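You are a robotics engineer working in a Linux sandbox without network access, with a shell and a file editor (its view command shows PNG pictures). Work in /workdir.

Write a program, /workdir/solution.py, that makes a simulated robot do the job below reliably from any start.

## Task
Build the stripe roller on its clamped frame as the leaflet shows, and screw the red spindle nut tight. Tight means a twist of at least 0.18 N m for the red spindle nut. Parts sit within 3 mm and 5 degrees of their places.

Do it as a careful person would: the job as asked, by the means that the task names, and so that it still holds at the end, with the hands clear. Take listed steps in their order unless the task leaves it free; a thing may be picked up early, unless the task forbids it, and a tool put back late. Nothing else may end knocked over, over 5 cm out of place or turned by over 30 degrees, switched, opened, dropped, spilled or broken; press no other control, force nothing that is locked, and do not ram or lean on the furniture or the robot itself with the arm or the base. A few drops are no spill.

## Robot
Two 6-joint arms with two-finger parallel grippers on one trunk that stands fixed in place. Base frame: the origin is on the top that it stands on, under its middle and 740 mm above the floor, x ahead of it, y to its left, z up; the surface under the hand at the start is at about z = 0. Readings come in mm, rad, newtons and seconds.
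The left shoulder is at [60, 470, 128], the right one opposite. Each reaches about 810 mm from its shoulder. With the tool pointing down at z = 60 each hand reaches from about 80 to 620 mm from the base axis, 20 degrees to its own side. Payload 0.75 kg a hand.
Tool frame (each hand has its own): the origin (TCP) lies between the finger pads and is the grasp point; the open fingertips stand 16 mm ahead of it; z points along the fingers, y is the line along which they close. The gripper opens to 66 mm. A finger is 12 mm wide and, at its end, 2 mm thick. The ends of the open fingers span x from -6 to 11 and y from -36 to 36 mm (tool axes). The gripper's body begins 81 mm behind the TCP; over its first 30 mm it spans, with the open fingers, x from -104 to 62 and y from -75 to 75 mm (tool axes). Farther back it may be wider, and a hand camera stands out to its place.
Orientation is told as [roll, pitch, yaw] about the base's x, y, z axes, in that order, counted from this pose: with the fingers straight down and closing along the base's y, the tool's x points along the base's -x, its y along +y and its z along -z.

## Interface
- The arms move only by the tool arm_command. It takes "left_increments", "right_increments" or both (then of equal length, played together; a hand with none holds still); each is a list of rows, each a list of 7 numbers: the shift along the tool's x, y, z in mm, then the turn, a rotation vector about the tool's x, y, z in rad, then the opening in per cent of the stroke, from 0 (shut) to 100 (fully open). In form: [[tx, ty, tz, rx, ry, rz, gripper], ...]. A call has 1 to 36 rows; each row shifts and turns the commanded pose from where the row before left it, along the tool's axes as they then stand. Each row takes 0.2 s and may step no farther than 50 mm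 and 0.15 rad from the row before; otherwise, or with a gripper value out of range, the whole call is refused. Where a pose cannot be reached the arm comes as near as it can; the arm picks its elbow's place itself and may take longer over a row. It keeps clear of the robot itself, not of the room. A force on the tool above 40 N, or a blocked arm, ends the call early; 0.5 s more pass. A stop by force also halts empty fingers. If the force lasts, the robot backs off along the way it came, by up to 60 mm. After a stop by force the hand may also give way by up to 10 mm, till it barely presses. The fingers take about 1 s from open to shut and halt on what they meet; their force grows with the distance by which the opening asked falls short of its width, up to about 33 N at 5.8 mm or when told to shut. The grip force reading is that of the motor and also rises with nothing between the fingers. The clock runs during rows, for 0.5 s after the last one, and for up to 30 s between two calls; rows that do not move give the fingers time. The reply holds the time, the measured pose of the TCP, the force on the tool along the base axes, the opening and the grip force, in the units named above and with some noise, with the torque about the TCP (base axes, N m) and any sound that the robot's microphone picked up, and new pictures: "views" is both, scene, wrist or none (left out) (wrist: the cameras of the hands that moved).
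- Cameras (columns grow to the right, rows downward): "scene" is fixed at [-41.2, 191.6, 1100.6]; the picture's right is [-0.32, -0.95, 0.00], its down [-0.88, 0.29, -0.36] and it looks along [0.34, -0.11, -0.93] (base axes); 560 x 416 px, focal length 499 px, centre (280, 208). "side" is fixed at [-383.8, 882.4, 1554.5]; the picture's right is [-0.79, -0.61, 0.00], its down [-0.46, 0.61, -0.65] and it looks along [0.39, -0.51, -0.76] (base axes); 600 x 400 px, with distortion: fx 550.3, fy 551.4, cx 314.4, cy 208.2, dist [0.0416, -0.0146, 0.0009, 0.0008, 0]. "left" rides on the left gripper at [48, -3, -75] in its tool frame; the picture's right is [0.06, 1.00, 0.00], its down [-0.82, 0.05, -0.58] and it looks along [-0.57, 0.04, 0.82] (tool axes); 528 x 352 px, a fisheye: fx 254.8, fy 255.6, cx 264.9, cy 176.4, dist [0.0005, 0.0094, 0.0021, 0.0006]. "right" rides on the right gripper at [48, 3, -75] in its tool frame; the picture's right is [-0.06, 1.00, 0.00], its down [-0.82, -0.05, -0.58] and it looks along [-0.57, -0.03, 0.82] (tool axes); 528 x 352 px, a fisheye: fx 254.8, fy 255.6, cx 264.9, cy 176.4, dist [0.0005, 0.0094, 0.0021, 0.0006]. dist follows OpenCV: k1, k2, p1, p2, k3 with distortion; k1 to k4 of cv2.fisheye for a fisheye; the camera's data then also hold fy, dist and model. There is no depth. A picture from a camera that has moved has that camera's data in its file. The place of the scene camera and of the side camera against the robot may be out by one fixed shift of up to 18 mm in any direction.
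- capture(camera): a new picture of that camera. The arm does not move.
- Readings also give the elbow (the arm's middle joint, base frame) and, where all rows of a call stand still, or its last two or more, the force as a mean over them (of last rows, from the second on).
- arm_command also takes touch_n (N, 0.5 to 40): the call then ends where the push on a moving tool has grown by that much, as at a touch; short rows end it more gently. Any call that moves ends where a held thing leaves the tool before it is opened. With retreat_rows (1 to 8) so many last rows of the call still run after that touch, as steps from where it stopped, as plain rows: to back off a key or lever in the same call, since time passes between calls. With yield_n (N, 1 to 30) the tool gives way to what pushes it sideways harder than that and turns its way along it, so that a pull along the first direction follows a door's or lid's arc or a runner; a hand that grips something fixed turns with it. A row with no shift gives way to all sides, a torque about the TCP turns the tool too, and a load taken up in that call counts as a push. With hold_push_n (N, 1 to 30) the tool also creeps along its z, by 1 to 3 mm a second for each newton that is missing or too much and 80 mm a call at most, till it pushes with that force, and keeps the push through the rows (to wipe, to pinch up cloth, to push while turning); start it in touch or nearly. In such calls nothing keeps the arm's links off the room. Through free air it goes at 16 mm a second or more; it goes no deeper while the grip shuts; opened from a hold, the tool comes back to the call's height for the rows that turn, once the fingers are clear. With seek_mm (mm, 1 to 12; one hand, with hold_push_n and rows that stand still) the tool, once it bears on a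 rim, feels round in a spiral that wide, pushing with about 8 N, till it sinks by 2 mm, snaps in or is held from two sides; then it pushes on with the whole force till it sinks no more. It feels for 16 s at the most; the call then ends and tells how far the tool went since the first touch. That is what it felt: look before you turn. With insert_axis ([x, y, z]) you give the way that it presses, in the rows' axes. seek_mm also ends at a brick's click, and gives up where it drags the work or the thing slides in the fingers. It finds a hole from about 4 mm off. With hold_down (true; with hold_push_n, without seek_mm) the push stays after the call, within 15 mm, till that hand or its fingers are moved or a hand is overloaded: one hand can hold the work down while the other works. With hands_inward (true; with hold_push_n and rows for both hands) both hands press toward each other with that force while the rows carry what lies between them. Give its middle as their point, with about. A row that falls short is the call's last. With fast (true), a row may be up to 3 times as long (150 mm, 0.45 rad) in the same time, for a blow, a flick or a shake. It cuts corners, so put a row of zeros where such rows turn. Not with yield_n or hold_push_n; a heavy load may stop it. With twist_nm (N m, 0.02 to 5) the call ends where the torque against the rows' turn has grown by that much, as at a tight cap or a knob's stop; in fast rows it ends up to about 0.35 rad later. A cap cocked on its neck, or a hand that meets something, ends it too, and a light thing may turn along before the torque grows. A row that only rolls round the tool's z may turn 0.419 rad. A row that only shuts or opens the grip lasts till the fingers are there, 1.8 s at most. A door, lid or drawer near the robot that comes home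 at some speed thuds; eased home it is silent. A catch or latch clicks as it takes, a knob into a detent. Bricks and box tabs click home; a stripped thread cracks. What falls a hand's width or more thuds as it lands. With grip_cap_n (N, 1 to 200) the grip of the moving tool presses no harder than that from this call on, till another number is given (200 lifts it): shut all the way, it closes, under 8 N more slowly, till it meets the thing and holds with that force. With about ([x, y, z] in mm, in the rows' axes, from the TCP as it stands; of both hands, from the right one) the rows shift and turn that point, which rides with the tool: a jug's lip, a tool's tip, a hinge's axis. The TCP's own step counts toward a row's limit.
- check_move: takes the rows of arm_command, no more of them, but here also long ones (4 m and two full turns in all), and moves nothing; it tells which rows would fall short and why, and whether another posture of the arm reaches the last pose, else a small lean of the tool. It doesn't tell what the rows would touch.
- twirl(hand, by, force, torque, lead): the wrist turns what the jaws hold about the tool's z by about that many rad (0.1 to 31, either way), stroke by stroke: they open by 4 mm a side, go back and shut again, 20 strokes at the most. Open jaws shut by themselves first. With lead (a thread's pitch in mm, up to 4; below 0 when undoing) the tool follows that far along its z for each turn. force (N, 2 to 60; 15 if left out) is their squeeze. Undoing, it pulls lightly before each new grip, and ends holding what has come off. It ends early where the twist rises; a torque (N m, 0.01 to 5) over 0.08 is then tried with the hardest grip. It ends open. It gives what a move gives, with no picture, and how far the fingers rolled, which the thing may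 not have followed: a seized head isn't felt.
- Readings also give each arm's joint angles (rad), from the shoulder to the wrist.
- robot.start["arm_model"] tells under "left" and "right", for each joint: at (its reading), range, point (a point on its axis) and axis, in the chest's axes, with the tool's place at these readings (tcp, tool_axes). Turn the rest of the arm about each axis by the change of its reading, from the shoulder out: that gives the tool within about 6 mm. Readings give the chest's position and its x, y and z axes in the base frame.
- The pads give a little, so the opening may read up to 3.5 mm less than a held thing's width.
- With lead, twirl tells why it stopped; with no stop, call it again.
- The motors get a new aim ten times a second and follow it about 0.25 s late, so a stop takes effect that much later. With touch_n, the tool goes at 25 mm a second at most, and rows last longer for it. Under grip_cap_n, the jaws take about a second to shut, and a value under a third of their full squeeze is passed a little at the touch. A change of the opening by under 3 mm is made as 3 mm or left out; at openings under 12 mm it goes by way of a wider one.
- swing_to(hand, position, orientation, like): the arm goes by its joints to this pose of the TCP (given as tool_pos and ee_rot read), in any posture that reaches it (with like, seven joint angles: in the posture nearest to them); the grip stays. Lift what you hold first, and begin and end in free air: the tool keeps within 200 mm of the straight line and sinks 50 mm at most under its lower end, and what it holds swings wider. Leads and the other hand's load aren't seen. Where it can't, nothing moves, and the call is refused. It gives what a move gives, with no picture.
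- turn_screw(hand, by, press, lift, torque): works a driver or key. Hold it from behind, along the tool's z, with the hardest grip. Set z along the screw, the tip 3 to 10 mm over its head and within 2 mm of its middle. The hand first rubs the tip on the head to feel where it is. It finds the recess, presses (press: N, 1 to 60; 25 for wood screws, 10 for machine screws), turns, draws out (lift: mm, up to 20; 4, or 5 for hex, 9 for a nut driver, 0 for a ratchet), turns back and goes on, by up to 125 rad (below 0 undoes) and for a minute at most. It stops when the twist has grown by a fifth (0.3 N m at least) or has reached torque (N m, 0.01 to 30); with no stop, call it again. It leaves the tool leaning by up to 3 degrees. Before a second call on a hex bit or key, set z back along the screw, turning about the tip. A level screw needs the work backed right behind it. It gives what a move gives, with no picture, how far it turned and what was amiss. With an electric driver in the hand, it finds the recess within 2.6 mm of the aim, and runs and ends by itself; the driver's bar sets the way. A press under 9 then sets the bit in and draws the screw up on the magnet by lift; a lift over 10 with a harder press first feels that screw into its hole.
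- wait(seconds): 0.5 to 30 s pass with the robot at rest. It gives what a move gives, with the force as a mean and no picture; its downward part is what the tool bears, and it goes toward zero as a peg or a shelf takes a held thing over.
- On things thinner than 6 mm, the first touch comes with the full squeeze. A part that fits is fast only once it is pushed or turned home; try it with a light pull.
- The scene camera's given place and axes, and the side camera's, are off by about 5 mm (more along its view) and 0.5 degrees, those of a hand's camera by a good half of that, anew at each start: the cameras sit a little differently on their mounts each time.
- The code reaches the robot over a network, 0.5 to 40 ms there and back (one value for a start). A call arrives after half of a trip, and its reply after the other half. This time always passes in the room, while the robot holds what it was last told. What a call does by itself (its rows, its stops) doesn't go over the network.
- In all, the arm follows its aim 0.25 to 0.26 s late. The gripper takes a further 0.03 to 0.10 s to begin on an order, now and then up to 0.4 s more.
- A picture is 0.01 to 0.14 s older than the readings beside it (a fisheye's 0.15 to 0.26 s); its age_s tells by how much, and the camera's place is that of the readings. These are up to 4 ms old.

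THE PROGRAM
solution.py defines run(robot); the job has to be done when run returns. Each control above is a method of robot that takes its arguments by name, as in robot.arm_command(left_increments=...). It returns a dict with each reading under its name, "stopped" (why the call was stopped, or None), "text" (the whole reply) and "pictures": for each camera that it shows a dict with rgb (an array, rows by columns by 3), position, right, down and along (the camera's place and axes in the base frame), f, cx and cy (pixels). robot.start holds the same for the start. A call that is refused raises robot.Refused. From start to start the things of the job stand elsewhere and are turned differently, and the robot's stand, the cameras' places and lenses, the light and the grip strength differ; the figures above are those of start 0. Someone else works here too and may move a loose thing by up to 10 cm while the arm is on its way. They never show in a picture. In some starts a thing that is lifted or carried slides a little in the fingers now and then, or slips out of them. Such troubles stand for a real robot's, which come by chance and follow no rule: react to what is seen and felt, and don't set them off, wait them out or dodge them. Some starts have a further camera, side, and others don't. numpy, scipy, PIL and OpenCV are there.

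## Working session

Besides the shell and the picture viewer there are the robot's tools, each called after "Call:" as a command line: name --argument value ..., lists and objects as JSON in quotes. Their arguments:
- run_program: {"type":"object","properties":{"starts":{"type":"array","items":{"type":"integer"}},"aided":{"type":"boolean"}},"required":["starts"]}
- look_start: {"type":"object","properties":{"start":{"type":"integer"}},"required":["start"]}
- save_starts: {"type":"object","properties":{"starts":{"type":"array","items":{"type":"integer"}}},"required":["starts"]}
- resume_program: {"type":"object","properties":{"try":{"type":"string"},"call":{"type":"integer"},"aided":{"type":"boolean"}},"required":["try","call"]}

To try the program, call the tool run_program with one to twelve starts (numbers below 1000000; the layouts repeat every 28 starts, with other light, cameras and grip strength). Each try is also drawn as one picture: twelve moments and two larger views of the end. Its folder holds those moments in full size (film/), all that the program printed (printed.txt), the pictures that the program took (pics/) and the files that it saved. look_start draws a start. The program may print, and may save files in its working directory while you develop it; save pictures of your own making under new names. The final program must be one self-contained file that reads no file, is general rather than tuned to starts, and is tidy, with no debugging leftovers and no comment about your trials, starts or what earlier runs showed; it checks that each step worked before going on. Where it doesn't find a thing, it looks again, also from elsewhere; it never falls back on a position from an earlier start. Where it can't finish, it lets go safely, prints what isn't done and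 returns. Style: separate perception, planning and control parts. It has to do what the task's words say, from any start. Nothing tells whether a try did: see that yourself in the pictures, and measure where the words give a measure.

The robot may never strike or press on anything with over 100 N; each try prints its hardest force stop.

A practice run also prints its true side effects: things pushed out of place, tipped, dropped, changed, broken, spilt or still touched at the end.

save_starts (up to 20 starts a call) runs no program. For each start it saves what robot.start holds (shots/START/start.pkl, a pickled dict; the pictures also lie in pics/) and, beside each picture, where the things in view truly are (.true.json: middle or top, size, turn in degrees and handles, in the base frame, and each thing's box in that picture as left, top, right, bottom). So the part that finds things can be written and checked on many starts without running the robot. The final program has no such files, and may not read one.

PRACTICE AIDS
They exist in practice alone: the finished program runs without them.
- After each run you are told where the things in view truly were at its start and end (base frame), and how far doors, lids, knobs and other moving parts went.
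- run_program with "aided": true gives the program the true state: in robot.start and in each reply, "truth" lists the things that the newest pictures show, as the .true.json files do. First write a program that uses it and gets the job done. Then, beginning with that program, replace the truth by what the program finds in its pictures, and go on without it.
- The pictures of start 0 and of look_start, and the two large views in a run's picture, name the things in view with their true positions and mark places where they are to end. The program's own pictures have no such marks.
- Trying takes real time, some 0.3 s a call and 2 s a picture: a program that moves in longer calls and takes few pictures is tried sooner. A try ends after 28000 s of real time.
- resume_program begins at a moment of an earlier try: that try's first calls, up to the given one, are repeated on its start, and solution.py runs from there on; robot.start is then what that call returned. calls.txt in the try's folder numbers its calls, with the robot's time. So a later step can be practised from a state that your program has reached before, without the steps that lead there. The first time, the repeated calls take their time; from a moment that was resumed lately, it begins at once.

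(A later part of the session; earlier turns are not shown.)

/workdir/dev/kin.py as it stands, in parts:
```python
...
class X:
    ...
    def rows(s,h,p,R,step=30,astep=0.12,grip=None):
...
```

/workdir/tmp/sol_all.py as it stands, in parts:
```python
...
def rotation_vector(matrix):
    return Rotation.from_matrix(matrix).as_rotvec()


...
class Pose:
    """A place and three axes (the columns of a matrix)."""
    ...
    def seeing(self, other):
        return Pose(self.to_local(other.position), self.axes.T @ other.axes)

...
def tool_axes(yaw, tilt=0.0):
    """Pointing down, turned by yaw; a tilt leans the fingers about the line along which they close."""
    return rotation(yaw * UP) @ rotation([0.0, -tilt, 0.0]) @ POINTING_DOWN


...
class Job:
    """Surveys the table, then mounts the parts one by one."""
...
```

```bash
cd /workdir; cat src/20_perception*
```

```text
# --------------------------------------------------------------------------------------
# Perception
# --------------------------------------------------------------------------------------

GRID = 2.0
WOOD_HUE = -46.0


def told_place(picture):
    axes = np.column_stack([picture["right"], picture["down"], picture["along"]])
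    return Pose(np.array(picture["position"], float), orthonormal(axes))


def table_grid(area, step):
    x0, x1, y0, y1 = area
    return np.stack(np.meshgrid(np.arange(x0, x1, step), np.arange(y0, y1, step),
                                indexing="ij"), -1)


def sample(image, pixels):
    """An image's values at these pixels, of any shape."""
    shape = pixels.shape[:-1]
    table = pixels.reshape(shape[0], -1, 2).astype(np.float32)
    values = cv2.remap(image, table, None, cv2.INTER_LINEAR, borderMode=cv2.BORDER_REPLICATE)
    return values.reshape(shape + image.shape[2:])


class View:
    """A picture with its camera's place. Colours are told against the table's own."""

    def __init__(self, picture, place):
        self.lens = Lens(picture)
        self.place = place
        self.rgb = cv2.GaussianBlur(np.asarray(picture["rgb"], np.float32), (0, 0), 0.7)
        logs = np.log(self.rgb + 12.0)
        self.light = logs.mean(-1)
        tint = logs[..., [0, 2]] - logs[..., [1]]
        table_tint, self.table_light = self._table_tone(tint)
        self.tint = tint - table_tint
        self.saturation = np.linalg.norm(self.tint, axis=-1)
        self.hue = np.degrees(np.arctan2(self.tint[..., 1], self.tint[..., 0]))

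    def _table_tone(self, tint):
        usual = np.array([0.0, -0.11], np.float32)
        points = at_height(table_grid((60, 480, -560, 250), 8.0), 0.0).reshape(-1, 3)
        pixels = self.pixels(points[self.shows(points)])
        if len(pixels) < 50:
            return usual, np.median(self.light)
        tints, light = sample(tint, pixels), sample(self.light, pixels)
        plain = np.linalg.norm(tints - usual, axis=-1) < 0.2
        plain &= light > np.percentile(light, 70) - 0.4
        if plain.sum() < 20:
            return usual, np.median(light)
        return np.median(tints[plain], 0), np.median(light[plain])

    def pixels(self, points):
        return self.lens.pixels(self.place.to_local(points))

    def inside(self, pixels, margin=1.0):
        rows, columns = self.light.shape
        within = np.all((pixels > margin) & (pixels < [columns - 1 - margin, rows - 1 - margin]), -1)
        if self.lens.fisheye:
            within &= np.linalg.norm(pixels - self.lens.centre, axis=-1) < 0.5 * columns - margin
        return within

    def shows(self, points):
        return self.inside(self.pixels(points))

    def scale(self, point):
        """Pixels per mm at a point."""
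        return self.lens.focal[0] / np.linalg.norm(point - self.place.position)

    def tinted(self, hue, spread=16.0):
        off = (self.hue - hue + 180.0) % 360.0 - 180.0
        return np.minimum(self.saturation, 0.6) * np.exp(-0.5 * (off / spread) ** 2)

    def looks_like_table(self):
        return (self.saturation < 0.1) & (np.abs(self.light - self.table_light + 0.15) < 0.45)


# ---- Fitting outlines to edges

FAINT_EDGE = 4.0


@dataclass
class Fit:
    """The fitted numbers and, for each point of the outline, how well an edge runs along it."""
    values: np.ndarray
    support: np.ndarray


def nearest_edges(image, pixels, normals, reach):
    """How far along each normal the strongest near edge lies, and how strong it is."""
    steps = np.arange(-reach - 1.0, reach + 1.01, 0.5)
    profiles = sample(image, pixels[:, None] + normals[:, None] * steps[None, :, None])
    slopes = np.linalg.norm(profiles[:, 2:] - profiles[:, :-2], axis=-1)
    steps = steps[1:-1]
    best = np.argmax(slopes * np.exp(-0.5 * (steps / reach) ** 2), 1).clip(1, len(steps) - 2)
    before, peak, after = (slopes[np.arange(len(pixels)), best + i] for i in (-1, 0, 1))
    between = 0.5 * (before - after) / np.minimum(before - 2 * peak + after, -1e-6)
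    return steps[best] + 0.5 * between.clip(-1, 1), peak


def edge_agreement(image, pixels, normals):
    """1 where a clear edge runs square to the normal, -1 where it runs along it, 0 for none."""
    across, along = (((sample(image, pixels + 0.5 * way) - sample(image, pixels - 0.5 * way)) ** 2).sum(-1)
                     for way in (normals, normals[:, ::-1] * [-1, 1]))
    return (across - along) / (across + along + FAINT_EDGE ** 2)


def fit_outline(view, outline, guess, spread, reach):
    """Fit outline(values), pairs of pixels close together along it, to the picture's edges.

    spread tells how far each value may be from its guess; reach is the first search in pixels.
    """
    guess, spread = np.asarray(guess, float), np.asarray(spread, float)
    values = guess.copy()
    for width in (reach, max(0.6 * reach, 1.5), max(0.3 * reach, 1.5), 1.5):
        pixels, onward = outline(values)
        normals = unit(onward - pixels)[:, ::-1] * [-1, 1]
        offsets, strength = nearest_edges(view.rgb, pixels, normals, width)
        agreement = edge_agreement(view.rgb, pixels + normals * offsets[:, None], normals)
        agreement = agreement * view.inside(pixels)
        trust = np.maximum(agreement, 0.0) ** 2 * np.minimum(strength / (4 * FAINT_EDGE), 1.0)
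        slopes = np.stack([((outline(values + 0.01 * step)[0] - pixels) * normals).sum(1) / 0.01
                           for step in np.diag(spread)], 1)
        change = np.zeros(len(values))
        for _ in range(4):
            weights = 3.0 * trust / (1 + ((offsets - slopes @ change) / (0.3 * width)) ** 2)
            change = np.linalg.solve(slopes.T @ (slopes * weights[:, None]) + np.eye(len(values)),
                                     slopes.T @ (weights * offsets) - (values - guess) / spread)
        values += change * spread
    return Fit(values, agreement * (np.abs(offsets - slopes @ change) < 1.0))


RIM_POINTS = 40


def part_edges(kind, top, eye, close_up):
    """Pairs of points, in the part's own axes, on the circles that show as edges from eye.

    With them come the ways up the chamfers of the rim and of the bore, on which the edge may lie anywhere.
    Close up, the near side of the upper rim shows as two edges, and the lower rim takes its place.
    """
    spokes = around(RIM_POINTS)
    near_side = spokes @ top.to_local(eye) > 1.3 * kind.radius
    upper, lower = (spokes * kind.radius - depth * UP for depth in (CHAMFER, kind.height - CHAMFER))
    lowered = near_side[:, None] & close_up
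    circles = [np.where(lowered, lower, upper), spokes * kind.bore - CHAMFER * UP]
    circles += [spokes * kind.hub] * bool(kind.hub) + [lower[near_side]] * (not close_up)
    points = np.vstack(circles)
    chamfers = np.zeros((2, *points.shape))
    chamfers[0, :RIM_POINTS] = CHAMFER * (UP - spokes) * ~lowered
    chamfers[1, RIM_POINTS:2 * RIM_POINTS] = CHAMFER * (UP + spokes * (kind is not NUT))
    return [np.stack([ways, ways @ rotation(0.01 * UP).T], -3) for ways in (points, chamfers)]


def fit_part(view, kind, top_of, guess, spread, reach):
    """Fit a part whose top face has the pose top_of(values); gives that pose, its rim's support and a quality."""
    top = top_of(np.asarray(guess, float))
    edges, chamfers = part_edges(kind, top, view.place.position, view.scale(top.position) > 2.2)

    def outline(values):
        return view.pixels(top_of(values[2:]).to_world(edges + np.tensordot(values[:2], chamfers, 1)))

    fit = fit_outline(view, outline, (0.2, 0.3, *guess), (0.15, 0.25, *spread), reach)
    rim, bore = fit.support[:2 * RIM_POINTS].reshape(2, -1).mean(1).clip(0, 1)
    return top_of(fit.values[2:]), rim, math.sqrt(rim * min(rim, bore + 0.15))


# ---- The frame and the leaflets


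@dataclass
class Footprint:
    """A place on the table with a heading."""
    middle: np.ndarray
    yaw: float

    def pose(self):
        return Pose(at_height(self.middle, 0.0), rotation(self.yaw * UP))


def evidence_map(views, evidence, grid, height):
    """The mean of what the views say, from -1 to 1, about each place of a level plane."""
    total, count = 0.0, 1e-3
    for view in views:
        pixels = view.pixels(at_height(grid, height))
        said = sample(evidence(view).astype(np.float32), pixels) * view.inside(pixels)
        total, count = total + said, count + np.abs(said)
    return (total / np.maximum(count, 1.0)).astype(np.float32)


def best_placing(plane, grid, yaws, pattern):
    """The score and the footprint at which a pattern, drawn at the heading 0, best fits a map."""
    cells = at_height(table_grid((-240, 241, -240, 241), grid[1, 0, 0] - grid[0, 0, 0]), 0.0)
    best = (-np.inf, None)
    for yaw in yaws:
        along, across, _ = np.moveaxis(cells @ rotation(yaw * UP), -1, 0)
        kernel = pattern(along, across).astype(np.float32)
        scores = cv2.filter2D(plane, -1, kernel / np.abs(kernel).sum(), borderType=cv2.BORDER_CONSTANT)
        cell = np.unravel_index(scores.argmax(), scores.shape)
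        if scores[cell] > best[0]:
            best = (float(scores[cell]), Footprint(grid[cell], yaw))
    return best


def wood_or_table(view):
    return np.clip(view.tinted(WOOD_HUE, 11.0) / 0.2, 0, 1) - view.looks_like_table()


def board_pattern(along, across):
    beyond = np.maximum(np.abs(along) - BOARD_HALF[0], np.abs(across) - BOARD_HALF[1])
    return np.clip(-beyond / 2.0, -1, 1) * (beyond < 20)


def board_edges(board, eye):
    """Pairs of points on the board's silhouette, in its own axes."""
    eye = board.pose().to_local(eye)
    edges = []
    for axis, count in ((0, 16), (1, 40)):
        for side in (-1, 1):
            points = np.zeros((2, count, 3))
            points[..., axis] = side * BOARD_HALF[axis]
            points[..., 1 - axis] = np.linspace(-0.95, 0.95, count) * BOARD_HALF[1 - axis] + [[0], [1]]
            points[..., 2] = 0.0 if side * eye[axis] > BOARD_HALF[axis] else BOARD_TOP
            edges.append(points)
    return np.concatenate(edges, 1)


def fit_board(view, board):
    edges = board_edges(board, view.place.position)
    return fit_outline(view, lambda v: view.pixels(Footprint(v[:2], v[2]).pose().to_world(edges)),
                       [*board.middle, board.yaw], (4.0, 4.0, 0.03),
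                       max(2.0, 4.0 * view.scale(at_height(board.middle, 0.0))))


def find_frame(views):
    """The board's footprint, headed from the handle toward the spindle; None if not seen."""
    grid = table_grid(WORK_AREA, 4.0)
    score, board = best_placing(evidence_map(views, wood_or_table, grid, BOARD_TOP), grid,
                                np.radians(np.arange(0, 180, 3)), board_pattern)
    if score < 0.45:
        return None
    fits = sorted((fit_board(view, board) for view in views), key=lambda fit: -fit.support.mean())
    x, y, yaw = np.median([fit.values for fit in fits[:3]], 0)
    handle = np.linspace([HANDLE_ALONG[0], 0, HANDLE_HEIGHT], [HANDLE_ALONG[1], 0, HANDLE_HEIGHT], 20)
    handle = handle[:, None] + np.outer(np.arange(-24, 25, 8), [0, 1, 0])

    def redness(board):
        line = board.pose().to_world(handle)
        return sum(sample(view.tinted(NUT.hue), view.pixels(line)).mean() for view in views)

    return max((Footprint(np.array([x, y]), yaw + turn) for turn in (0.0, np.pi)), key=redness)


def paper_or_table(view):
    brighter = np.clip((view.light - view.table_light - 0.2) / 0.1, -1, 1)
    return brighter * (view.saturation < 0.16) * (view.light > view.table_light - 0.6)


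def leaflet_pattern(along, across):
    beyond = np.maximum(-along, np.abs(across) - LEAFLET_HALF_WIDTH)
    return np.clip(-beyond / 2.0, -1, 1) * (beyond < 28) * (along < 28)


def slide_to_ends(views, leaflet):
    """The leaflet moved along its front edge to where both slanting sides of its face show."""
    shifts = np.arange(-90.0, 91.0, 1.5)
    slant = np.outer(np.linspace(0.02, 0.45, 24), [0.5 * LEAFLET_DEPTH, 0.0, LEAFLET_HEIGHT])
    score = np.zeros(len(shifts))
    for view, side in itertools.product(views, (-1, 1)):
        inner, outer = (view.pixels(leaflet.pose().to_world(
            slant + np.outer(shifts + side * (LEAFLET_HALF_WIDTH + step), [0, 1, 0])[:, None])) for step in (-4, 4))
        paper = sample(view.light, inner) > view.table_light + 0.2
        step = (sample(view.light, inner) - sample(view.light, outer)).clip(-0.3, 0.3)
        score += (step * paper * view.inside(outer)).mean(1)
    shift = shifts[ndimage.gaussian_filter1d(score, 2.0).argmax()]
    return Footprint(leaflet.pose().to_world([0.0, shift, 0.0])[:2], leaflet.yaw)


def find_leaflets(views):
    """The middles of the leaflets' front edges, headed away from the robot."""
    grid = table_grid((380, 620, -700, 800), 4.0)
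    plane = evidence_map(views, paper_or_table, grid, 0.0)
    found = []
    for _ in range(2):
        score, leaflet = best_placing(plane, grid, np.radians(np.arange(-24, 25, 1.5)), leaflet_pattern)
        if score < 0.15:
            break
        leaflet = slide_to_ends(views, leaflet)
        if all(abs(leaflet.middle[1] - other.middle[1]) > 2 * LEAFLET_HALF_WIDTH for other in found):
            found.append(leaflet)
        plane[np.abs(grid[..., 1] - leaflet.middle[1]) < LEAFLET_HALF_WIDTH + 40] = 0.0
    return found


@dataclass
class Layout:
    """Where the fixed things stand."""
    frame: Footprint = None
    leaflets: list = field(default_factory=list)

    def is_open_table(self, xy):
        points = at_height(xy, 0.0)
        free = np.linalg.norm(points, axis=-1) > POST_FOOT
        for base in ARM_BASES.values():
            free &= np.linalg.norm(points[..., :2] - base, axis=-1) > ARM_FOOT
        if self.frame:
            free &= np.any(np.abs(self.frame.pose().to_local(points)[..., :2]) > BOARD_HALF, -1)
        for leaflet in self.leaflets:
            along, across, _ = np.moveaxis(leaflet.pose().to_local(points), -1, 0)
            free &= (along < 0) | (np.abs(across) > LEAFLET_HALF_WIDTH + 0.6 * along)
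        return free


# ---- Parts on the table


@dataclass
class Sighting:
    """A part seen upright; top is the middle of its top face."""
    kind: Kind
    top: np.ndarray
    contrast: float
    quality: float


def roundness(view, kind, grid):
    """How well the edges round each place of the grid run along this kind's circles."""
    plane = sample(view.rgb, view.pixels(at_height(grid, kind.height)))
    dx, dy = (cv2.Sobel(plane, -1, order, 1 - order, scale=0.125) for order in (0, 1))
    energy = (dx * dx + dy * dy).sum(-1) + FAINT_EDGE ** 2
    doubled = ((dx * dx - dy * dy).sum(-1) / energy, (2 * dx * dy).sum(-1) / energy)
    x, y = np.moveaxis(table_grid((-30, 31, -30, 31), GRID), -1, 0)
    rings = [np.exp(-0.5 * ((np.hypot(x, y) - radius) / 1.2) ** 2)
             for radius in (kind.radius, kind.hub or kind.bore)]
    circles = sum(0.5 * ring / ring.sum() for ring in rings)
    return sum(cv2.filter2D(edges, -1, circles * wave(2 * np.arctan2(y, x)))
               for edges, wave in zip(doubled, (np.cos, np.sin)))


def has_tone(view, kind, top):
    """Whether a top face here has this kind's colour."""
    face = view.pixels(top + around(24) * 0.5 * (kind.radius + max(kind.hub, kind.bore)))
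    if kind.hue is not None:
        return np.percentile(sample(view.tinted(kind.hue), face), 35) > 0.13
    beside = view.pixels(top + around(24) * (kind.radius + 5.0))
    brighter = np.median(sample(view.light, face)) - np.median(sample(view.light, beside))
    grey = all(np.median(sample(view.saturation, ring)) < 0.18 for ring in (face, beside))
    return grey and (brighter > 0.22) == (kind is WHITE)


def looks_bare(view, kind, top):
    """Whether the bare table shows where a part's top face would be."""
    face = top + around(24) * 0.7 * kind.radius
    table = sample(view.looks_like_table().astype(np.float32), view.pixels(face))
    return view.shows(face).all() and table.mean() > 0.85


def fit_standing(view, kind, guess, reach=3.0):
    """The middle of an upright part's top face, at the height of the guess, and the quality."""
    eye = view.place.position
    top, _, quality = fit_part(
        view, kind, lambda v: Pose(eye + (at_height(v, guess[2]) - eye) * (1 + v[2]), np.eye(3)),
        (guess[0], guess[1], 0.0), (4.0, 4.0, 0.02), max(2.0, reach * view.scale(guess)))
    ray = top.position - eye
    return eye + ray * (guess[2] - eye[2]) / ray[2], quality


def find_parts(view, layout):
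    """The parts that stand upright on the open table."""
    eye = view.place.position
    sight = 1.4 * eye[2]
    area = (max(WORK_AREA[0], eye[0] - sight), min(WORK_AREA[1], eye[0] + sight),
            max(WORK_AREA[2], eye[1] - sight), min(WORK_AREA[3], eye[1] + sight))
    if area[1] - area[0] < 20 or area[3] - area[2] < 20:
        return []
    grid = table_grid(area, GRID)
    shown = view.shows(at_height(grid, 10.0)) & layout.is_open_table(grid)
    shown &= np.linalg.norm(grid - eye[:2], axis=-1) < sight
    found = []
    for kind in KINDS:
        score = roundness(view, kind, grid) * shown
        for cell in np.argwhere((score == ndimage.maximum_filter(score, 9)) & (score > 0.38)):
            guess = at_height(grid[tuple(cell)], kind.height)
            if has_tone(view, kind, guess):
                top, quality = fit_standing(view, kind, guess)
                in_shadow = kind is BLACK and score[tuple(cell)] > 0.46 and view.scale(top) > 1.3
                if quality > (0.25 if in_shadow else 0.5) and has_tone(view, kind, top):
                    found.append(Sighting(kind, top, float(score[tuple(cell)]), quality))
    found.sort(key=lambda seen: -seen.quality * seen.kind.radius ** 0.3)
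    return [seen for rank, seen in enumerate(found)
            if all(distance_xy(seen.top, other.top) > other.kind.radius for other in found[:rank])]


# ---- The hand's own fingertips

# The open finger's silhouette in the tool's axes: near flank, two corners, far flank.
FINGER_OUTLINE = np.array([[12.9, 40.0, -3.0], [8.8, 33.0, 16.0], [-1.7, 33.0, 16.0], [-4.9, 33.0, -3.0]])


def find_fingertips(view):
    """For a view placed in the tool's axes: each fingertip's place and the ray it is seen on."""
    seen = []
    for side in (-1, 1):
        corners = FINGER_OUTLINE * [1, side, 1]
        share = np.linspace(0.15, 0.85, 12)[:, None] + np.array([0.0, 0.01])[:, None, None]
        edges = view.pixels(np.concatenate([a + share * (b - a) for a, b in zip(corners, corners[1:])], 1))
        outward = unit(edges[1] - edges[0])[:, ::-1] * [-side, side]
        shifts = table_grid((-26, 27, -26, 27), 1.0).reshape(-1, 1, 2)
        step = (sample(view.light, edges[0] + shifts + 2 * outward)
                - sample(view.light, edges[0] + shifts - 2 * outward))
        guess = shifts[step.clip(-0.3, 0.3).mean(1).argmax(), 0]
        fit = fit_outline(view, lambda shift: edges + shift, guess, (2.0, 2.0), 2.0)
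        if fit.support.reshape(3, -1).mean(1).min() > 0.6:
            tip = corners[1:3].mean(0)
            seen.append((tip, view.lens.fisheye_rays(view.pixels(tip) + fit.values)))
    return seen


# ---- The spindle


def spindle_profile(view, xy, offsets):
    """The way square to the line of sight, and how clearly the shaft shows at offsets along it."""
    sideways = np.cross(UP, unit((at_height(xy, 0.0) - view.place.position) * [1, 1, 0]))
    shaft = at_height(np.tile(xy, (48, 1)), np.linspace(SPINDLE_SHOULDER - 75, SPINDLE_SHOULDER - 4, 48))

    def edge(at):
        sides = [sample(view.rgb, view.pixels(shaft + (at + step)[:, None, None] * sideways))
                 for step in (-0.3, 0.3)]
        stretches = (sides[1] - sides[0]).reshape(len(at), 6, -1, 3).mean(2)
        return np.sqrt(np.linalg.norm(stretches, axis=-1)).mean(1)

    return sideways[:2], np.sqrt(edge(offsets - SPINDLE_RADIUS) * edge(offsets + SPINDLE_RADIUS))


def find_spindle(views, guess):
    """Where the spindle stands, from its outline in views from several sides; None if unclear."""
    offsets = np.arange(-10.0, 10.01, 0.1)
    shifts = table_grid((-7, 7, -7, 7), 0.1).reshape(-1, 2)
    scores = []
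    for view in views:
        sideways, profile = spindle_profile(view, guess, offsets)
        scores.append(np.interp(shifts @ sideways, offsets, profile / np.median(profile)))
    best = np.mean(scores, 0).argmax()
    return guess + shifts[best] if np.median(scores, 0)[best] > 1.3 else None



# ---- Parts in the hand and on the spindle


def find_held(view, kind, expected):
    """For a view placed in the tool's axes: the pose of the held part's top face, or None."""
    def top_of(values):
        return Pose(expected.position + values[:3], rotation([0.0, values[3], 0.0]) @ expected.axes)

    reach = 3.0 * view.scale(expected.position)
    best, best_quality = None, 0.45
    for guesses in ([(0, 0, 0)], itertools.product((-6, 0, 6), (-4, 2, 8), (-0.25, 0.0, 0.25))):
        for x, z, lean in guesses:
            top, _, quality = fit_part(view, kind, top_of, (x, 0.0, z, lean), (3.0, 1.5, 3.0, 0.03), reach)
            if quality > best_quality:
                best, best_quality = top, quality
        if best_quality > 0.7:
            break
    return best, best_quality


def tone_share(view, kind, top):
    """The share of a top face, on the spindle, that has this kind's tone."""
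    inner = max(kind.hub, kind.bore + CHAMFER) + 1.0
    face = view.pixels(top + np.linspace(inner, kind.radius - 2.0, 4)[:, None, None] * around(24))
    if kind.hue is not None:
        return np.mean(sample(view.tinted(kind.hue), face) > 0.2)
    bright = sample(view.light, face) > view.table_light - 0.1
    return np.mean((sample(view.saturation, face) < 0.25) & (bright == (kind is WHITE)))


def find_on_spindle(view, kind, xy, heights):
    """The height of the top face of a part on the spindle, searched near these heights, and how sure that is."""
    found = []
    for height in heights:
        guess = at_height(xy, height)
        top, rim, _ = fit_part(view, kind, lambda top: Pose(top, np.eye(3)), guess, (0.7, 0.7, 3.0),
                               2.0 * view.scale(guess))
        near = distance_xy(top.position, xy) < 3.0
        found.append((near * rim * tone_share(view, kind, top.position), top.position[2]))
    sureness, height = max(found)
    return height, sureness
```

```bash
cd /workdir; cat dev/wrap.py dev/build.py dev/lg.py dev/ed.py dev/t_plan.py; ls runs
```

```text
# ======== development wrapper
import sys as _sys, pickle as _pk, signal as _sg, time as _tm, traceback as _tb, os as _os
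np.set_printoptions(precision=2, suppress=True, linewidth=200)
_plain_run = run
REPLAY = None
class _Log:
    def __init__(s, robot):
        s.r = robot; s.Refused = robot.Refused; s.start = robot.start; s.old = []
        if REPLAY:
            old = _pk.load(open(REPLAY[0], 'rb')); s.start = old[0][2]; s.old = old[1:REPLAY[1] + 1]
        s.log = [('start', {}, s.start)]
    def __getattr__(s, name):
        def call(**kw):
            if s.old:
                n, k, r = s.old.pop(0)
                if n != name: print('REPLAY MISMATCH', len(s.log), n, name)
            else:
                r = getattr(s.r, name)(**kw)
            s.log.append((name, kw, r))
            side = kw.get('hand') or ('left' if 'left_increments' in kw else 'right')
            if 't' in r and name != 'capture':
                opts = {k: v for k, v in kw.items() if 'increments' not in k}
                odd = {k: v for k, v in r.items() if not k.startswith(('left_', 'right_', 'chest', 'stopped', 'stops so', 'hardest')) and 'joints allow' not in k and k not in ('t', 'text', 'pictures', 'stopped', 'truth')}
                print(f" #{len(s.log)-1} t{r['t']:.0f} {side[0]} n{len(kw.get(side+'_increments', []))} {r[side+'_tool_pos']} op{r[side+'_opening']} g{r[side+'_finger_force']} F{r[side+'_ft_force']} Tz{r[side+'_wrist_torque'][2]}", opts or '', r['stopped'] or '', odd or '')
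            else:
                print(f" #{len(s.log)-1} pic {kw.get('camera')}")
            return r
        return call
def _trace(cls, name, show):
    f = getattr(cls, name) if cls else globals()[name]
    def g(*a, **k):
        r = f(*a, **k)
        try:
            t = show(r, *a, **k)
            if t: print('   ', name, t)
        except Exception as e: print('trace error', name, repr(e))
        return r
    if cls: setattr(cls, name, g)
    else: globals()[name] = g
def _short(k): return k.name.split()[1 if k not in (ORANGE, NUT) else 0]
_trace(Hand, 'slide', lambda r, h, *a, **k: f"miss {h.miss()[:3]} {np.degrees(h.miss()[3:])} trim {h.trim[:3]} z {h.pose().position[2]:.1f}")
_trace(World, 'note_roughly', lambda r, *a: f"{r} pairs")
_trace(Job, 'survey', lambda r, j: f"{j.world.layout}\n" + ' '.join(f"{_short(p.kind)}{p.top[:2].round(1)}q{p.quality:.2f}" for p in j.world.parts) + ''.join(f"\n {s} {m.errors[:3]} {np.degrees(m.errors[3:])}" for s, m in j.world.arms.items()))
_trace(World, 'note_spindle', lambda r, w, j, xy: f"{xy}")
_trace(Job, 'choose', lambda r, j, kind: f"== {kind.name} {r[0].top} {r[1].side} tilt {r[1].tilt} room {r[1].room:.1f} open {r[1].opening}")
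_trace(None, 'find_held', lambda r, v, kind, e: f"expected {e.position} {np.degrees(e.axes[:2, 2])} " + (f"got {r[0].position} {np.degrees(r[0].axes[:2, 2])} q{r[1]:.2f}" if r[0] else 'NONE'))
_trace(Job, 'enter', lambda r, j, k: f"underside {j.right.underside() - j.world.spindle()}")
_trace(Job, 'height_on_spindle', lambda r, j, k, e: f"seated {k.name} {r if r is None else round(r - e, 1)}")
_trace(Job, 'wind_nut', lambda r, j, i: f"wound {r:.2f} idle {i:.2f}")
_trace(Job, 'run_nut_down', lambda r, j: f"wound in {r} strokes")
VIEWS, HELD, _LOG = {}, [], []
def _keep_view(v, w, c, j, p):
    L = _LOG[0].log; n = max(i for i in range(len(L)) if any(q is p for q in L[i][2].get('pictures', {}).values())); f = _sys._getframe(2)
    VIEWS[n] = dict(pos=v.place.position, axes=v.place.axes, parts=[(q.kind.name, q.top.copy()) for q in w.parts], stack=len(w.stack), spindle=w.spindle() if w.spindle_seen else None, layout=(w.layout.frame and (w.layout.frame.middle, w.layout.frame.yaw), [(l.middle, l.yaw) for l in w.layout.leaflets]), caller=f.f_code.co_name + '<' + f.f_back.f_code.co_name)
_trace(World, 'view', _keep_view)
_trace(None, 'find_held', lambda r, v, kind, e: HELD.append((kind.name, list(_LOG[0].log[-1][2]['pictures'].values())[0], v.place.position, v.place.axes, e.position.copy(), e.axes.copy())))
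def _alarm(*a): raise TimeoutError('watchdog')
def run(robot):
    import sys, io
    _sg.signal(_sg.SIGALRM, _alarm); _sg.alarm(WATCHDOG)
    log = _Log(robot); _LOG[:] = [log]; t0 = _tm.time(); out = sys.stdout; sys.stdout = open('trace.txt', 'w', buffering=1)
    try:
        _plain_run(log)
    except Exception:
        print('CRASH', _tb.format_exc()[-700:].replace('\n', ' | '))
    finally:
        _sg.alarm(0); _pk.dump(log.log, open('log.pkl', 'wb')); _pk.dump(VIEWS, open('views.pkl', 'wb')); _pk.dump(HELD, open('held.pkl', 'wb')); sys.stdout.close(); sys.stdout = out
        for line in open('trace.txt'):
            if not line.startswith((' ', 'stroke')) and 'q0.' not in line or 'leant' in line or 'wound' in line: print(line.rstrip()[-260:] if not line.startswith('CRASH') else line)
        print('real', round(_tm.time() - t0), 'cpu', round(_tm.process_time()))
WATCHDOG = 6000
import glob,sys
def source(): return ''.join(open(f).read() for f in sorted(glob.glob('/workdir/src/*.py')))
def load():
    import types; m=types.ModuleType('sol'); sys.modules['sol']=m; open('/workdir/tmp/sol_all.py','w').write(source()); exec(compile(source(),'/workdir/tmp/sol_all.py','exec'),m.__dict__); return m
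if __name__=='__main__':
    extra=''.join(open(f).read() for f in sys.argv[1:])
    open('/workdir/solution.py','w').write(source().rstrip('\n')+'\n'+extra); compile(open('/workdir/solution.py').read(),'s','exec')
import pickle
def log(run): return pickle.load(open(f'/workdir/runs/{run}/log.pkl','rb'))
def pic(L,n): return list(L[n][2]['pictures'].values())[0]
def sub(p,*pairs):
    p='/workdir/'+p; s=open(p).read()
    for a,b in pairs:
        assert s.count(a)==1,(p,a,s.count(a)); s=s.replace(a,b)
    open(p,'w').write(s)
def between(p,a,b,new):
    p='/workdir/'+p; s=open(p).read(); i=s.index(a); j=s.index(b,i) if b else len(s)
    open(p,'w').write(s[:i]+new+s[j:])
import sys,pickle,json,time,glob,numpy as np; sys.path.insert(0,'/workdir/dev'); import build; S=build.load()
np.set_printoptions(precision=2,suppress=True,linewidth=160)
KN={k.name:k for k in S.KINDS}
def world(n):
    st=pickle.load(open(f'/workdir/shots/{n}/start.pkl','rb')); w=S.World(st)
    v=w.view(w.scene,None,st['pictures']['scene']); w.layout=S.Layout(S.find_frame([v]),S.find_leaflets([v]))
    f=w.layout.frame; sp=f.pose().to_world([S.SPINDLE_ALONG,0,0])[:2]; d=np.round((sp-25)/50)*50+25-sp
    w.layout=S.Layout(S.Footprint(f.middle+d,np.pi/2),[S.Footprint(l.middle+d,l.yaw) for l in w.layout.leaflets])
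    T={}
    for f in glob.glob(f'/workdir/shots/{n}/pics/*.true.json'):
        for t in json.load(open(f))['things']:
            if t['name'] in KN: T[tuple(t['centre'])]=t
    w.parts=[S.Part(KN[t['name']],np.array([*t['centre'][:2],KN[t['name']].height])) for t in T.values()]
    return w
if __name__=='__main__':
  for n in range(int(sys.argv[1]),int(sys.argv[2])):
    w=world(n); out=[]; t0=time.time()
    sp=w.layout.frame.pose().to_world([S.SPINDLE_ALONG,0,0]); o=sp[:2]-S.ARM_BASES['right']
    over=S.Planner(w,'right').reach(S.Pose(S.at_height(sp,242.),S.tool_axes(np.arctan2(o[1],o[0]))))
    for kind in S.STEPS:
        c=[p for p in w.parts if p.kind is kind]
        if not c: out.append('missing'); continue
        gs=[(S.choose_grasp(w,p),p) for p in c]
        gs.sort(key=lambda gp:(gp[0] is None, gp[0] and (gp[0].side!='right' or gp[0].tilt!=0)))
        g,p=gs[0]
        if g is None: out.append(f'NONE{p.top[:2]}'); continue
        pl=S.Planner(w,g.side,g.opening)
        frm=over if g.side=='right' else pl.posture(240,0,300,0)
        r=pl.route(frm,g.joints)
        w.forget(p)
        s=''
        if g.side!='right' or g.tilt:
            fs=S.find_free_spot(w,g,p.top,lambda xy:True); s=f' {g.side[0].upper()} t{g.tilt} {p.top[:2]}->{fs and fs[0]}'
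            r2=fs and S.Planner(w,g.side,2*kind.radius,kind).route(g.joints,fs[1].joints)
        else: r2=S.Planner(w,'right',2*kind.radius,kind).route(g.joints,over)
        out.append(f"{g.room:.0f}/{r and len(r)}/{r2 and len(r2)}"+s)
        w.stack.append(kind)
    print(n,f'{time.time()-t0:.0f}s',' | '.join(out),flush=True)
003_start25
004_start0
005_start0
005_start12
005_start25
009_start28
009_start56
010_start0
011_start0
011_start19
012_start19
013_start19
014_start0
014_start19
014_start2
014_start7
015_start1
015_start10
015_start11
015_start16
015_start21
015_start23
015_start24
015_start26
015_start27
015_start3
015_start4
015_start5
```

```bash
cd /workdir; grep -n "orange" runs/015_start4/trace.txt | head; sed -n '/== orange/,+22p' runs/015_start4/trace.txt | head -60 | cut -c1-230; python3 - <<'E'
import sys; sys.path.insert(0,'dev'); import lg
L=lg.log('015_start4')
for i in range(30,42):
    if L[i][0]=='arm_command': print(i,L[i][2]['text'][:1500]); print()
    if i>33: break
E
```

```text
39:yellow[331.8 -17.8]q0.99 yellow[ 362.7 -281.5]q0.98 blue[ 200.8 -179.5]q0.95 blue[389.1  81.6]q0.96 orange[ 56.7 -80.1]q0.98 orange[ 211.1 -416.2]q0.98 red[70.6 50.6]q0.97 white[ 392.6 -180.7]q0.99 black[163.8 147.8]q0.88 black[ 111.2 -305.3]q0.83
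73:    choose == orange end disc [ 211.11 -416.24   10.  ] right tilt 0.0 room 18.6 open 62.0
108:    height_on_spindle seated orange end disc 0.9
441:    choose == orange end disc [ 57.12 -80.23  10.  ] right tilt 0.0 room 16.6 open 62.0
453:Trying again: the fingers missed the orange end disc
454:    choose == orange end disc [ 56.68 -80.31  10.  ] right tilt 0.0 room 16.3 open 62.0
465:Trying again: the fingers missed the orange end disc
466:    choose == orange end disc [ 56.24 -80.47  10.  ] right tilt 0.0 room 16.1 open 62.0
477:Trying again: the fingers missed the orange end disc
478:    choose == orange end disc [ 56.08 -80.56  10.  ] right tilt 0.0 room 16.0 open 62.0
    choose == orange end disc [ 211.11 -416.24   10.  ] right tilt 0.0 room 18.6 open 62.0
 #47 t122 r n36 [264.1, -406.4, 158.9] op66.0 g0.1 F[4.4, 2.9, 1.5] Tz-0.02   
 #48 t124 r n8 [219.8, -420.0, 57.0] op66.0 g0.1 F[0.1, 1.1, 3.1] Tz0.02   
 #49 t125 r n2 [219.1, -419.8, 56.2] op61.9 g0.1 F[1.2, 1.0, 0.7] Tz-0.02   
 #50 pic right
 #51 t127 r n5 [222.1, -418.0, 34.1] op61.9 g0.0 F[-0.1, -0.1, 4.1] Tz0.01   
    slide miss [-1.82  0.04  0.68] [-0.16  0.12  0.18] trim [1.11 0.96 0.  ] z 35.3
 #52 t128 r n5 [220.7, -417.3, 23.9] op61.9 g0.1 F[1.0, -0.4, 3.3] Tz-0.06   
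    slide miss [-0.58 -0.25 -0.08] [-0.11 -0.03 -0.08] trim [-0.71  1.    0.68] z 25.1
 #53 t130 r n4 [219.9, -418.1, 17.2] op61.9 g0.1 F[-0.4, -0.1, 3.4] Tz-0.04   
    slide miss [ 0.12  0.84 -0.33] [-0.02 -0.    0.02] trim [-1.29  0.76  0.6 ] z 18.3
 #54 t131 r n2 [219.2, -417.3, 16.7] op38.0 g23.7 F[-1.2, 1.3, 7.7] Tz0.03 {'grip_cap_n': 200.0}  
 #55 t133 r n5 [221.0, -418.1, 59.3] op38.0 g24.1 F[0.2, 0.3, -4.1] Tz-0.02   
    slide miss [-0.22 -0.72 -0.55] [-0.25  0.68  0.34] trim [-0.78  0.45  0.  ] z 60.6
 #56 t137 r n19 [280.2, -117.0, 249.0] op38.0 g23.6 F[-3.0, -6.4, -4.6] Tz0.0   
 #57 pic right
    find_held expected [2.17 0.   7.83] [0.01 0.  ] got [3.33 0.01 6.39] [2.08 0.  ] q0.87
 #58 t139 r n5 [278.2, -116.9, 227.8] op38.0 g23.6 F[-0.4, 0.6, 3.4] Tz0.01   
    slide miss [1.31 2.19 1.43] [0.11 0.15 0.09] trim [-2.49 -0.48  0.  ] z 231.8
 #59 t140 r n5 [279.2, -114.1, 222.2] op38.0 g23.7 F[0.6, 1.3, 2.6] Tz-0.03   
    slide miss [ 0.2  -0.61 -1.02] [ 0.21  0.09 -0.03] trim [-1.17  1.71  1.43] z 226.3
 #60 t142 r n4 [279.4, -114.1, 214.9] op38.0 g23.8 F[1.9, 2.6, 2.9] Tz-0.02   
    slide miss [-0.03 -0.68  0.28] [ 0.19  0.09 -0.23] trim [-0.98  1.1   0.41] z 219.0
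    choose == orange end disc [ 57.12 -80.23  10.  ] right tilt 0.0 room 16.6 open 62.0
 #262 t511 r n14 [59.2, -80.3, 54.9] op66.0 g0.1 F[0.3, 1.1, 3.7] Tz-0.03   
 #263 t512 r n2 [59.7, -80.6, 53.6] op61.9 g0.1 F[0.0, -1.0, 0.9] Tz-0.02   
 #264 pic right
 #265 t514 r n5 [56.8, -73.6, 30.5] op61.9 g0.1 F[0.0, -0.2, 3.0] Tz0.07   
    slide miss [-2.08 -1.67  1.6 ] [ 0.21  0.09 -0.03] trim [-3.1   4.49  0.  ] z 34.4
 #266 t516 r n5 [54.7, -76.9, 21.5] op61.9 g0.1 F[-0.4, 0.3, 2.5] Tz0.07   
    slide miss [-0.13  1.45 -0.42] [ 0.09 -0.04  0.02] trim [-5.18  2.82  1.6 ] z 25.4
 #267 t517 r n4 [54.7, -76.9, 20.1] op61.9 g0.0 F[1.0, 0.9, 3.2] Tz0.04   
    slide miss [-0.17  1.43 -6.02] [ 0.09 -0.03  0.03] trim [-5.31  4.27  1.19] z 24.0
 #268 t518 r n5 [55.0, -76.9, 58.6] op61.9 g0.1 F[0.5, 0.8, -4.1] Tz-0.01   
    slide miss [ 0.44  1.94 -2.43] [ 0.6  -0.02 -0.35] trim [-3.19  2.56  0.  ] z 62.4
Trying again: the fingers missed the orange end disc
    choose == orange end disc [ 56.68 -80.31  10.  ] right tilt 0.0 room 16.3 open 62.0
 #269 t520 r n3 [58.2, -77.8, 60.8] op61.9 g0.1 F[-0.7, 5.2, -2.6] Tz-0.02   
 #270 pic right
 #271 t522 r n5 [57.6, -77.7, 36.9] op61.9 g0.1 F[-0.3, -0.1, 2.7] Tz-0.03   
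    slide miss [-2.92  2.54 -5.11] [0.56 0.53 0.08] trim [-1.94  2.22  0.  ] z 41.1
 #272 t523 r n4 [54.6, -75.0, 21.7] op61.9 g0.1 F[0.1, 0.4, 3.2] Tz0.03   
    slide miss [-0.43 -0.44 -1.  ] [ 0.19  0.45 -0.18] trim [-4.86  4.76 -5.11] z 26.0
 #273 t524 r n4 [54.6, -75.5, 21.3] op61.9 g0.1 F[0.0, 1.7, 2.0] Tz0.02   {'right hand out of reach, approached as far as the arm can': "row 1 (row 1: the arm would meet the robot's body; short by 4.0 mm and 0.0 rad)"}
    slide miss [0. 0. 0.] [0. 0. 0.] trim [-5.29  4.32 -6.11] z 25.6
 #274 t525 r n4 [52.2, -77.0, 22.2] op61.9 g0.1 F[0.4, 3.1, -3.3] Tz0.04   {'right hand out of reach, approached as far as the arm can': "row 1 (row 1: the arm would meet the robot's body; short by 5.0 mm and 0.0 rad)"}
    choose == orange end disc [ 56.24 -80.47  10.  ] right tilt 0.0 room 16.1 open 62.0
 #275 t527 r n4 [54.9, -74.1, 63.4] op61.9 g0.0 F[0.0, 0.4, -4.0] Tz0.07   
 #276 pic right
 #277 t528 r n5 [54.9, -73.6, 40.7] op61.9 g0.1 F[-0.9, 1.2, 2.9] Tz-0.01   
    slide miss [-0.16 -1.48 -8.98] [-0.57 -0.03  0.15] trim [ 0.55 -1.04  0.  ] z 45.0
 #278 t530 r n3 [54.8, -75.7, 20.5] op61.9 g0.1 F[-0.6, 0.9, 3.2] Tz-0.08   
    slide miss [-0.36  0.3   0.05] [-0.07 -0.14  0.04] trim [ 0.39 -2.52 -8.98] z 24.9
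 #279 t531 r n5 [54.8, -75.5, 18.9] op61.9 g0.1 F[0.3, 0.5, 2.3] Tz-0.04   
    slide miss [-0.4   0.09 -5.36] [ 0.   -0.1  -0.06] trim [ 0.02 -2.22 -8.93] z 23.4
 #280 t533 r n5 [55.7, -75.0, 68.6] op61.9 g0.0 F[0.0, 0.8, -4.3] Tz0.06   
    slide miss [ -0.3    0.25 -12.77] [-0.49 -0.29 -0.24] trim [ 0.01 -1.33 -0.  ] z 72.8
Trying again: the fingers missed the orange end disc
    choose == orange end disc [ 56.08 -80.56  10.  ] right tilt 0.0 room 16.0 open 62.0
 #281 t534 r n3 [55.6, -73.3, 70.9] op61.9 g0.1 F[-0.1, 4.4, -1.5] Tz-0.06   
31 t: 84.6
left_tool_pos: [295.6, 463.1, 300.2]
left_ee_rot: [-0.049, 0.052, -0.033]
left_ft_force: [1.4, -0.5, 0.3]
left_mean force: [0.56, 0.07, 0.11]
left_wrist_torque: [0.0, 0.0, 0.04]
left_opening: 66.0
left_finger_force: 0.1
left_joint angles: [-0.01, -0.346, 0.0, 1.684, 0.047, 1.857, -0.03]
left_elbow: [13.9, 470.0, 430.0]
right_tool_pos: [271.8, -130.7, 238.6]
right_ee_rot: [-0.075, -0.007, 1.068]
right_ft_force: [4.3, 7.6, 3.8]
right_mean force: [4.22, 7.22, 2.8]
right_wrist_torque: [-0.26, 0.07, 0.0]
right_opening: 66.0
right_finger_force: 0.1
right_joint angles: [1.051, 0.134, 0.0, 1.368, -0.077, 1.632, -0.023]
right_elbow: [108.9, -384.1, 416.8]
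right joints allow a turn about the tool's z of: [2.967, -2.967]
chest position: [0.0, 0.1, 128.0]
chest axes: [[1.0, 0.0, 0.0], [0.0, 1.0, 0.0], [0.0, 0.0, 1.0]]

33 t: 93.1
left_tool_pos: [295.5, 463.1, 300.3]
left_ee_rot: [-0.049, 0.05, -0.033]
left_ft_force: [0.4, 0.0, 0.1]
left_mean force: [0.62, -0.19, 0.31]
left_wrist_torque: [-0.03, -0.04, 0.0]
left_opening: 66.0
left_finger_force: 0.0
left_joint angles: [-0.01, -0.346, 0.0, 1.684, 0.047, 1.857, -0.03]
left_elbow: [13.9, 470.0, 430.0]
right_tool_pos: [202.7, -177.3, 54.8]
right_ee_rot: [0.032, 0.058, -2.796]
right_ft_force: [0.6, 1.4, 2.4]
right_mean force: [-0.34, 0.7, 2.69]
right_wrist_torque: [-0.24, 0.13, 0.01]
right_opening: 66.0
right_finger_force: 0.0
right_joint angles: [1.155, 0.052, 0.0, 2.122, -0.079, 0.951, -2.286]
right_elbow: [90.2, -401.0, 424.1]
right joints allow a turn about the tool's z of: [5.236, -0.698]
chest position: [0.0, 0.1, 128.0]
chest axes: [[1.0, 0.0, 0.0], [0.0, 1.0, 0.0], [0.0, 0.0, 1.0]]
```

```bash
cd /workdir; cat > dev/p1.py <<'E'

def run(robot):
    job = Job(robot); h = job.right
    def rows_through(poses):
        cur = h.command; rows = []
        for p in poses:
            m = cur.seeing(p); cur = p
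            rows.append([*map(float, m.position), *map(float, rotation_vector(m.axes)), 94.0])
        return rows
    b = math.atan2(390, -5)
    poses = [Pose(np.array([150, -150, 200.]), tool_axes(b))] + [Pose(np.array([55, -76, z]), tool_axes(b)) for z in (200, 60, 30, 20, 15, 10)]
    r = robot.check_move(right_increments=rows_through(poses))
    print(r.keys()); print(r['text'])
    poses = [Pose(np.array([250, -150, 200.]), tool_axes(b))] + [Pose(np.array([250, -150, z]), tool_axes(b)) for z in (60, 30)]
    r = robot.check_move(right_increments=rows_through(poses))
    print(r.keys()); print({k: v for k, v in r.items() if k != 'pictures'})
E
python3 dev/build.py dev/p1.py; python3 - <<'E'
import sys; sys.path.insert(0,'dev'); import lg
L=lg.log('015_start4')
for i in (262,267): print(L[i][2]['right_ee_rot'],L[i][2]['right_joint angles'])
E
grep -n "missed\|== red" runs/015_start11/trace.txt | head -5; sed -n '/== red/,+14p' runs/015_start11/trace.txt | head -30 | cut -c1-260
```

```text
[0.028, -0.061, -0.244] [1.607, 0.237, 0.0, 1.862, -0.077, 1.033, 1.888]
[0.031, -0.045, -0.244] [1.611, 0.305, 0.0, 1.895, -0.065, 0.923, 1.892]
476:    choose == red spindle nut [ 237.05 -360.71   16.  ] right tilt -0.55 room 20.1 open 52.4
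488:Trying again: the fingers missed the red spindle nut
489:    choose == red spindle nut [ 237.07 -360.54   16.  ] right tilt -0.55 room 19.9 open 52.4
500:Trying again: the fingers missed the red spindle nut
501:    choose == red spindle nut [ 237.07 -360.43   16.  ] right tilt -0.55 room 19.8 open 52.4
    choose == red spindle nut [ 237.05 -360.71   16.  ] right tilt -0.55 room 20.1 open 52.4
 #281 t556 r n31 [229.2, -359.8, 64.8] op66.0 g0.1 F[1.4, -1.1, 2.4] Tz0.19   
 #282 t557 r n2 [228.7, -359.4, 64.2] op51.9 g0.1 F[-0.9, -0.9, 2.2] Tz0.11   
 #283 pic right
 #284 t559 r n5 [235.3, -360.2, 42.2] op51.9 g0.1 F[0.1, 0.3, 2.9] Tz0.18   
    slide miss [-1.53 -1.15 -0.68] [ 0.17  0.15 -0.28] trim [ 4.95 -1.68  0.  ] z 35.8
 #285 t560 r n4 [234.3, -362.2, 30.6] op51.9 g0.1 F[-1.8, -6.7, 19.5] Tz0.61   
    slide miss [0.44 0.95 0.19] [-0.4  -0.54  0.1 ] trim [ 3.43 -2.83 -0.68] z 23.9
 #286 t562 r n5 [235.9, -363.1, 30.8] op51.9 g0.1 F[-1.7, -6.0, 17.9] Tz0.6  stopped in row 5 (right hand): the force on the tool passed its limit at 41 N (the readings are from after the stop) (hand on the robot's body); the commanded pose is now the measured
    slide miss [0. 0. 0.] [0. 0. 0.] trim [ 3.87 -1.89 -0.5 ] z 24.2
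 #287 t564 r n4 [234.1, -362.0, 63.9] op51.9 g0.1 F[-0.1, -0.1, -4.1] Tz-0.13   
    slide miss [-1.41  0.68  1.5 ] [ 0.33  0.31 -0.34] trim [ 2.32 -1.13 -0.  ] z 57.6
Trying again: the fingers missed the red spindle nut
    choose == red spindle nut [ 237.07 -360.54   16.  ] right tilt -0.55 room 19.9 open 52.4
 #288 t568 r n3 [234.4, -361.3, 65.0] op51.9 g0.1 F[2.6, -1.4, -2.3] Tz0.02   
    choose == red spindle nut [ 237.07 -360.43   16.  ] right tilt -0.55 room 19.8 open 52.4
 #294 t582 r n3 [234.5, -360.5, 65.4] op51.9 g0.2 F[-3.6, 0.2, -0.5] Tz-0.15   
 #295 pic right
 #296 t585 r n5 [231.2, -361.6, 39.0] op51.9 g0.1 F[0.6, -1.2, 4.4] Tz0.14   
    slide miss [2.86 0.6  2.55] [ 0.22 -0.78 -0.87] trim [-1.63 -0.75  0.  ] z 32.5
 #297 t586 r n5 [234.8, -361.2, 32.0] op51.9 g0.0 F[-0.8, -6.4, 12.1] Tz0.47   
    slide miss [-0.2   0.12 -1.45] [0.02 0.01 0.13] trim [ 1.22 -0.15  2.55] z 25.5
 #298 t588 r n4 [235.3, -361.4, 28.1] op51.9 g0.0 F[-7.5, -14.5, 35.6] Tz1.02   
    slide miss [-0.34  0.33 -4.44] [-0.27 -0.62  0.83] trim [ 1.02 -0.03  1.1 ] z 21.5
 #299 t588 r n2 [235.9, -362.0, 29.8] op51.6 g1.3 F[-2.1, -7.0, 18.8] Tz0.66 {'grip_cap_n': 200.0} stopped in row 1 (right hand): the force on the tool passed its limit at 44 N (the readings are from after the stop) (hand on the robot's body); the commanded po
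 #300 t589 r n2 [235.9, -362.1, 29.8] op52.2 g0.1 F[-2.7, -8.8, 18.8] Tz0.5   
 #301 t591 r n4 [231.6, -360.5, 63.7] op52.2 g0.1 F[-0.2, 0.0, -4.8] Tz-0.1   
    slide miss [ 1.27 -0.59  1.59] [-0.03  0.47 -0.14] trim [ 0.61 -0.02  0.  ] z 57.5
Trying again: the fingers missed the red spindle nut
    choose == red spindle nut [ 237.08 -360.4    16.  ] right tilt -0.55 room 19.8 open 52.4
```

Call:
run_program --starts '[4]'

```text
start 4: the program ran to its end; ended at 0 s after 2 calls; force stops 0; side effects: none; picture: runs/016_start4/film.png
truly, at the start (base frame, mm): orange end disc middle [53.0, -83.0, 5.0], turned -177.0 degrees; wide yellow ring middle [328.0, -17.0, 13.0], turned -84.0 degrees; short black spacer middle [112.0, -309.0, 5.0], turned -41.0 degrees; narrow blue ring middle [384.0, 83.0, 7.0], turned 20.0 degrees; long white spacer middle [391.0, -179.0, 10.0], turned 151.0 degrees; narrow blue ring middle [200.0, -181.0, 7.0], turned -178.0 degrees; short black spacer middle [158.0, 147.0, 5.0], turned 90.0 degrees; wide yellow ring middle [363.0, -280.0, 13.0], turned 96.0 degrees; orange end disc middle [214.0, -417.0, 5.0], turned 176.0 degrees; red spindle nut middle [66.0, 48.0, 8.0], turned 1.0 degrees; stencil frame middle [263.0, 510.0, 22.0], turned -90.0 degrees; blank stencil middle [382.0, 510.0, 8.0], turned -89.0 degrees; letter stencil middle [385.0, 441.0, 8.0], turned -88.0 degrees; blue clamp bar middle [177.0, 510.0, 6.0], turned -90.0 degrees; letter stencil middle [382.0, 372.0, 8.0], turned -92.0 degrees; letter stencil middle [385.0, 579.0, 8.0], turned -92.0 degrees
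truly, at the end (base frame, mm): orange end disc middle [53.0, -83.0, 5.0], turned -177.0 degrees; wide yellow ring middle [328.0, -17.0, 13.0], turned -84.0 degrees; short black spacer middle [112.0, -309.0, 5.0], turned -41.0 degrees; narrow blue ring middle [384.0, 83.0, 7.0], turned 20.0 degrees; long white spacer middle [391.0, -179.0, 10.0], turned 151.0 degrees; narrow blue ring middle [200.0, -181.0, 7.0], turned -178.0 degrees; short black spacer middle [158.0, 147.0, 5.0], turned 90.0 degrees; wide yellow ring middle [363.0, -280.0, 13.0], turned 96.0 degrees; orange end disc middle [214.0, -417.0, 5.0], turned 176.0 degrees; red spindle nut middle [66.0, 48.0, 8.0], turned 1.0 degrees; stencil frame middle [263.0, 510.0, 22.0], turned -90.0 degrees; blank stencil middle [382.0, 510.0, 8.0], turned -89.0 degrees; letter stencil middle [385.0, 441.0, 8.0], turned -88.0 degrees; blue clamp bar middle [177.0, 510.0, 6.0], turned -90.0 degrees; letter stencil middle [382.0, 372.0, 8.0], turned -92.0 degrees; letter stencil middle [385.0, 579.0, 8.0], turned -92.0 degrees
dict_keys(['stopped', 'text', 'every row is in reach', 'pictures'])
every row is in reach
dict_keys(['stopped', 'text', 'every row is in reach', 'pictures'])
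{'stopped': None, 'text': 'every row is in reach', 'every row is in reach': ''}
```

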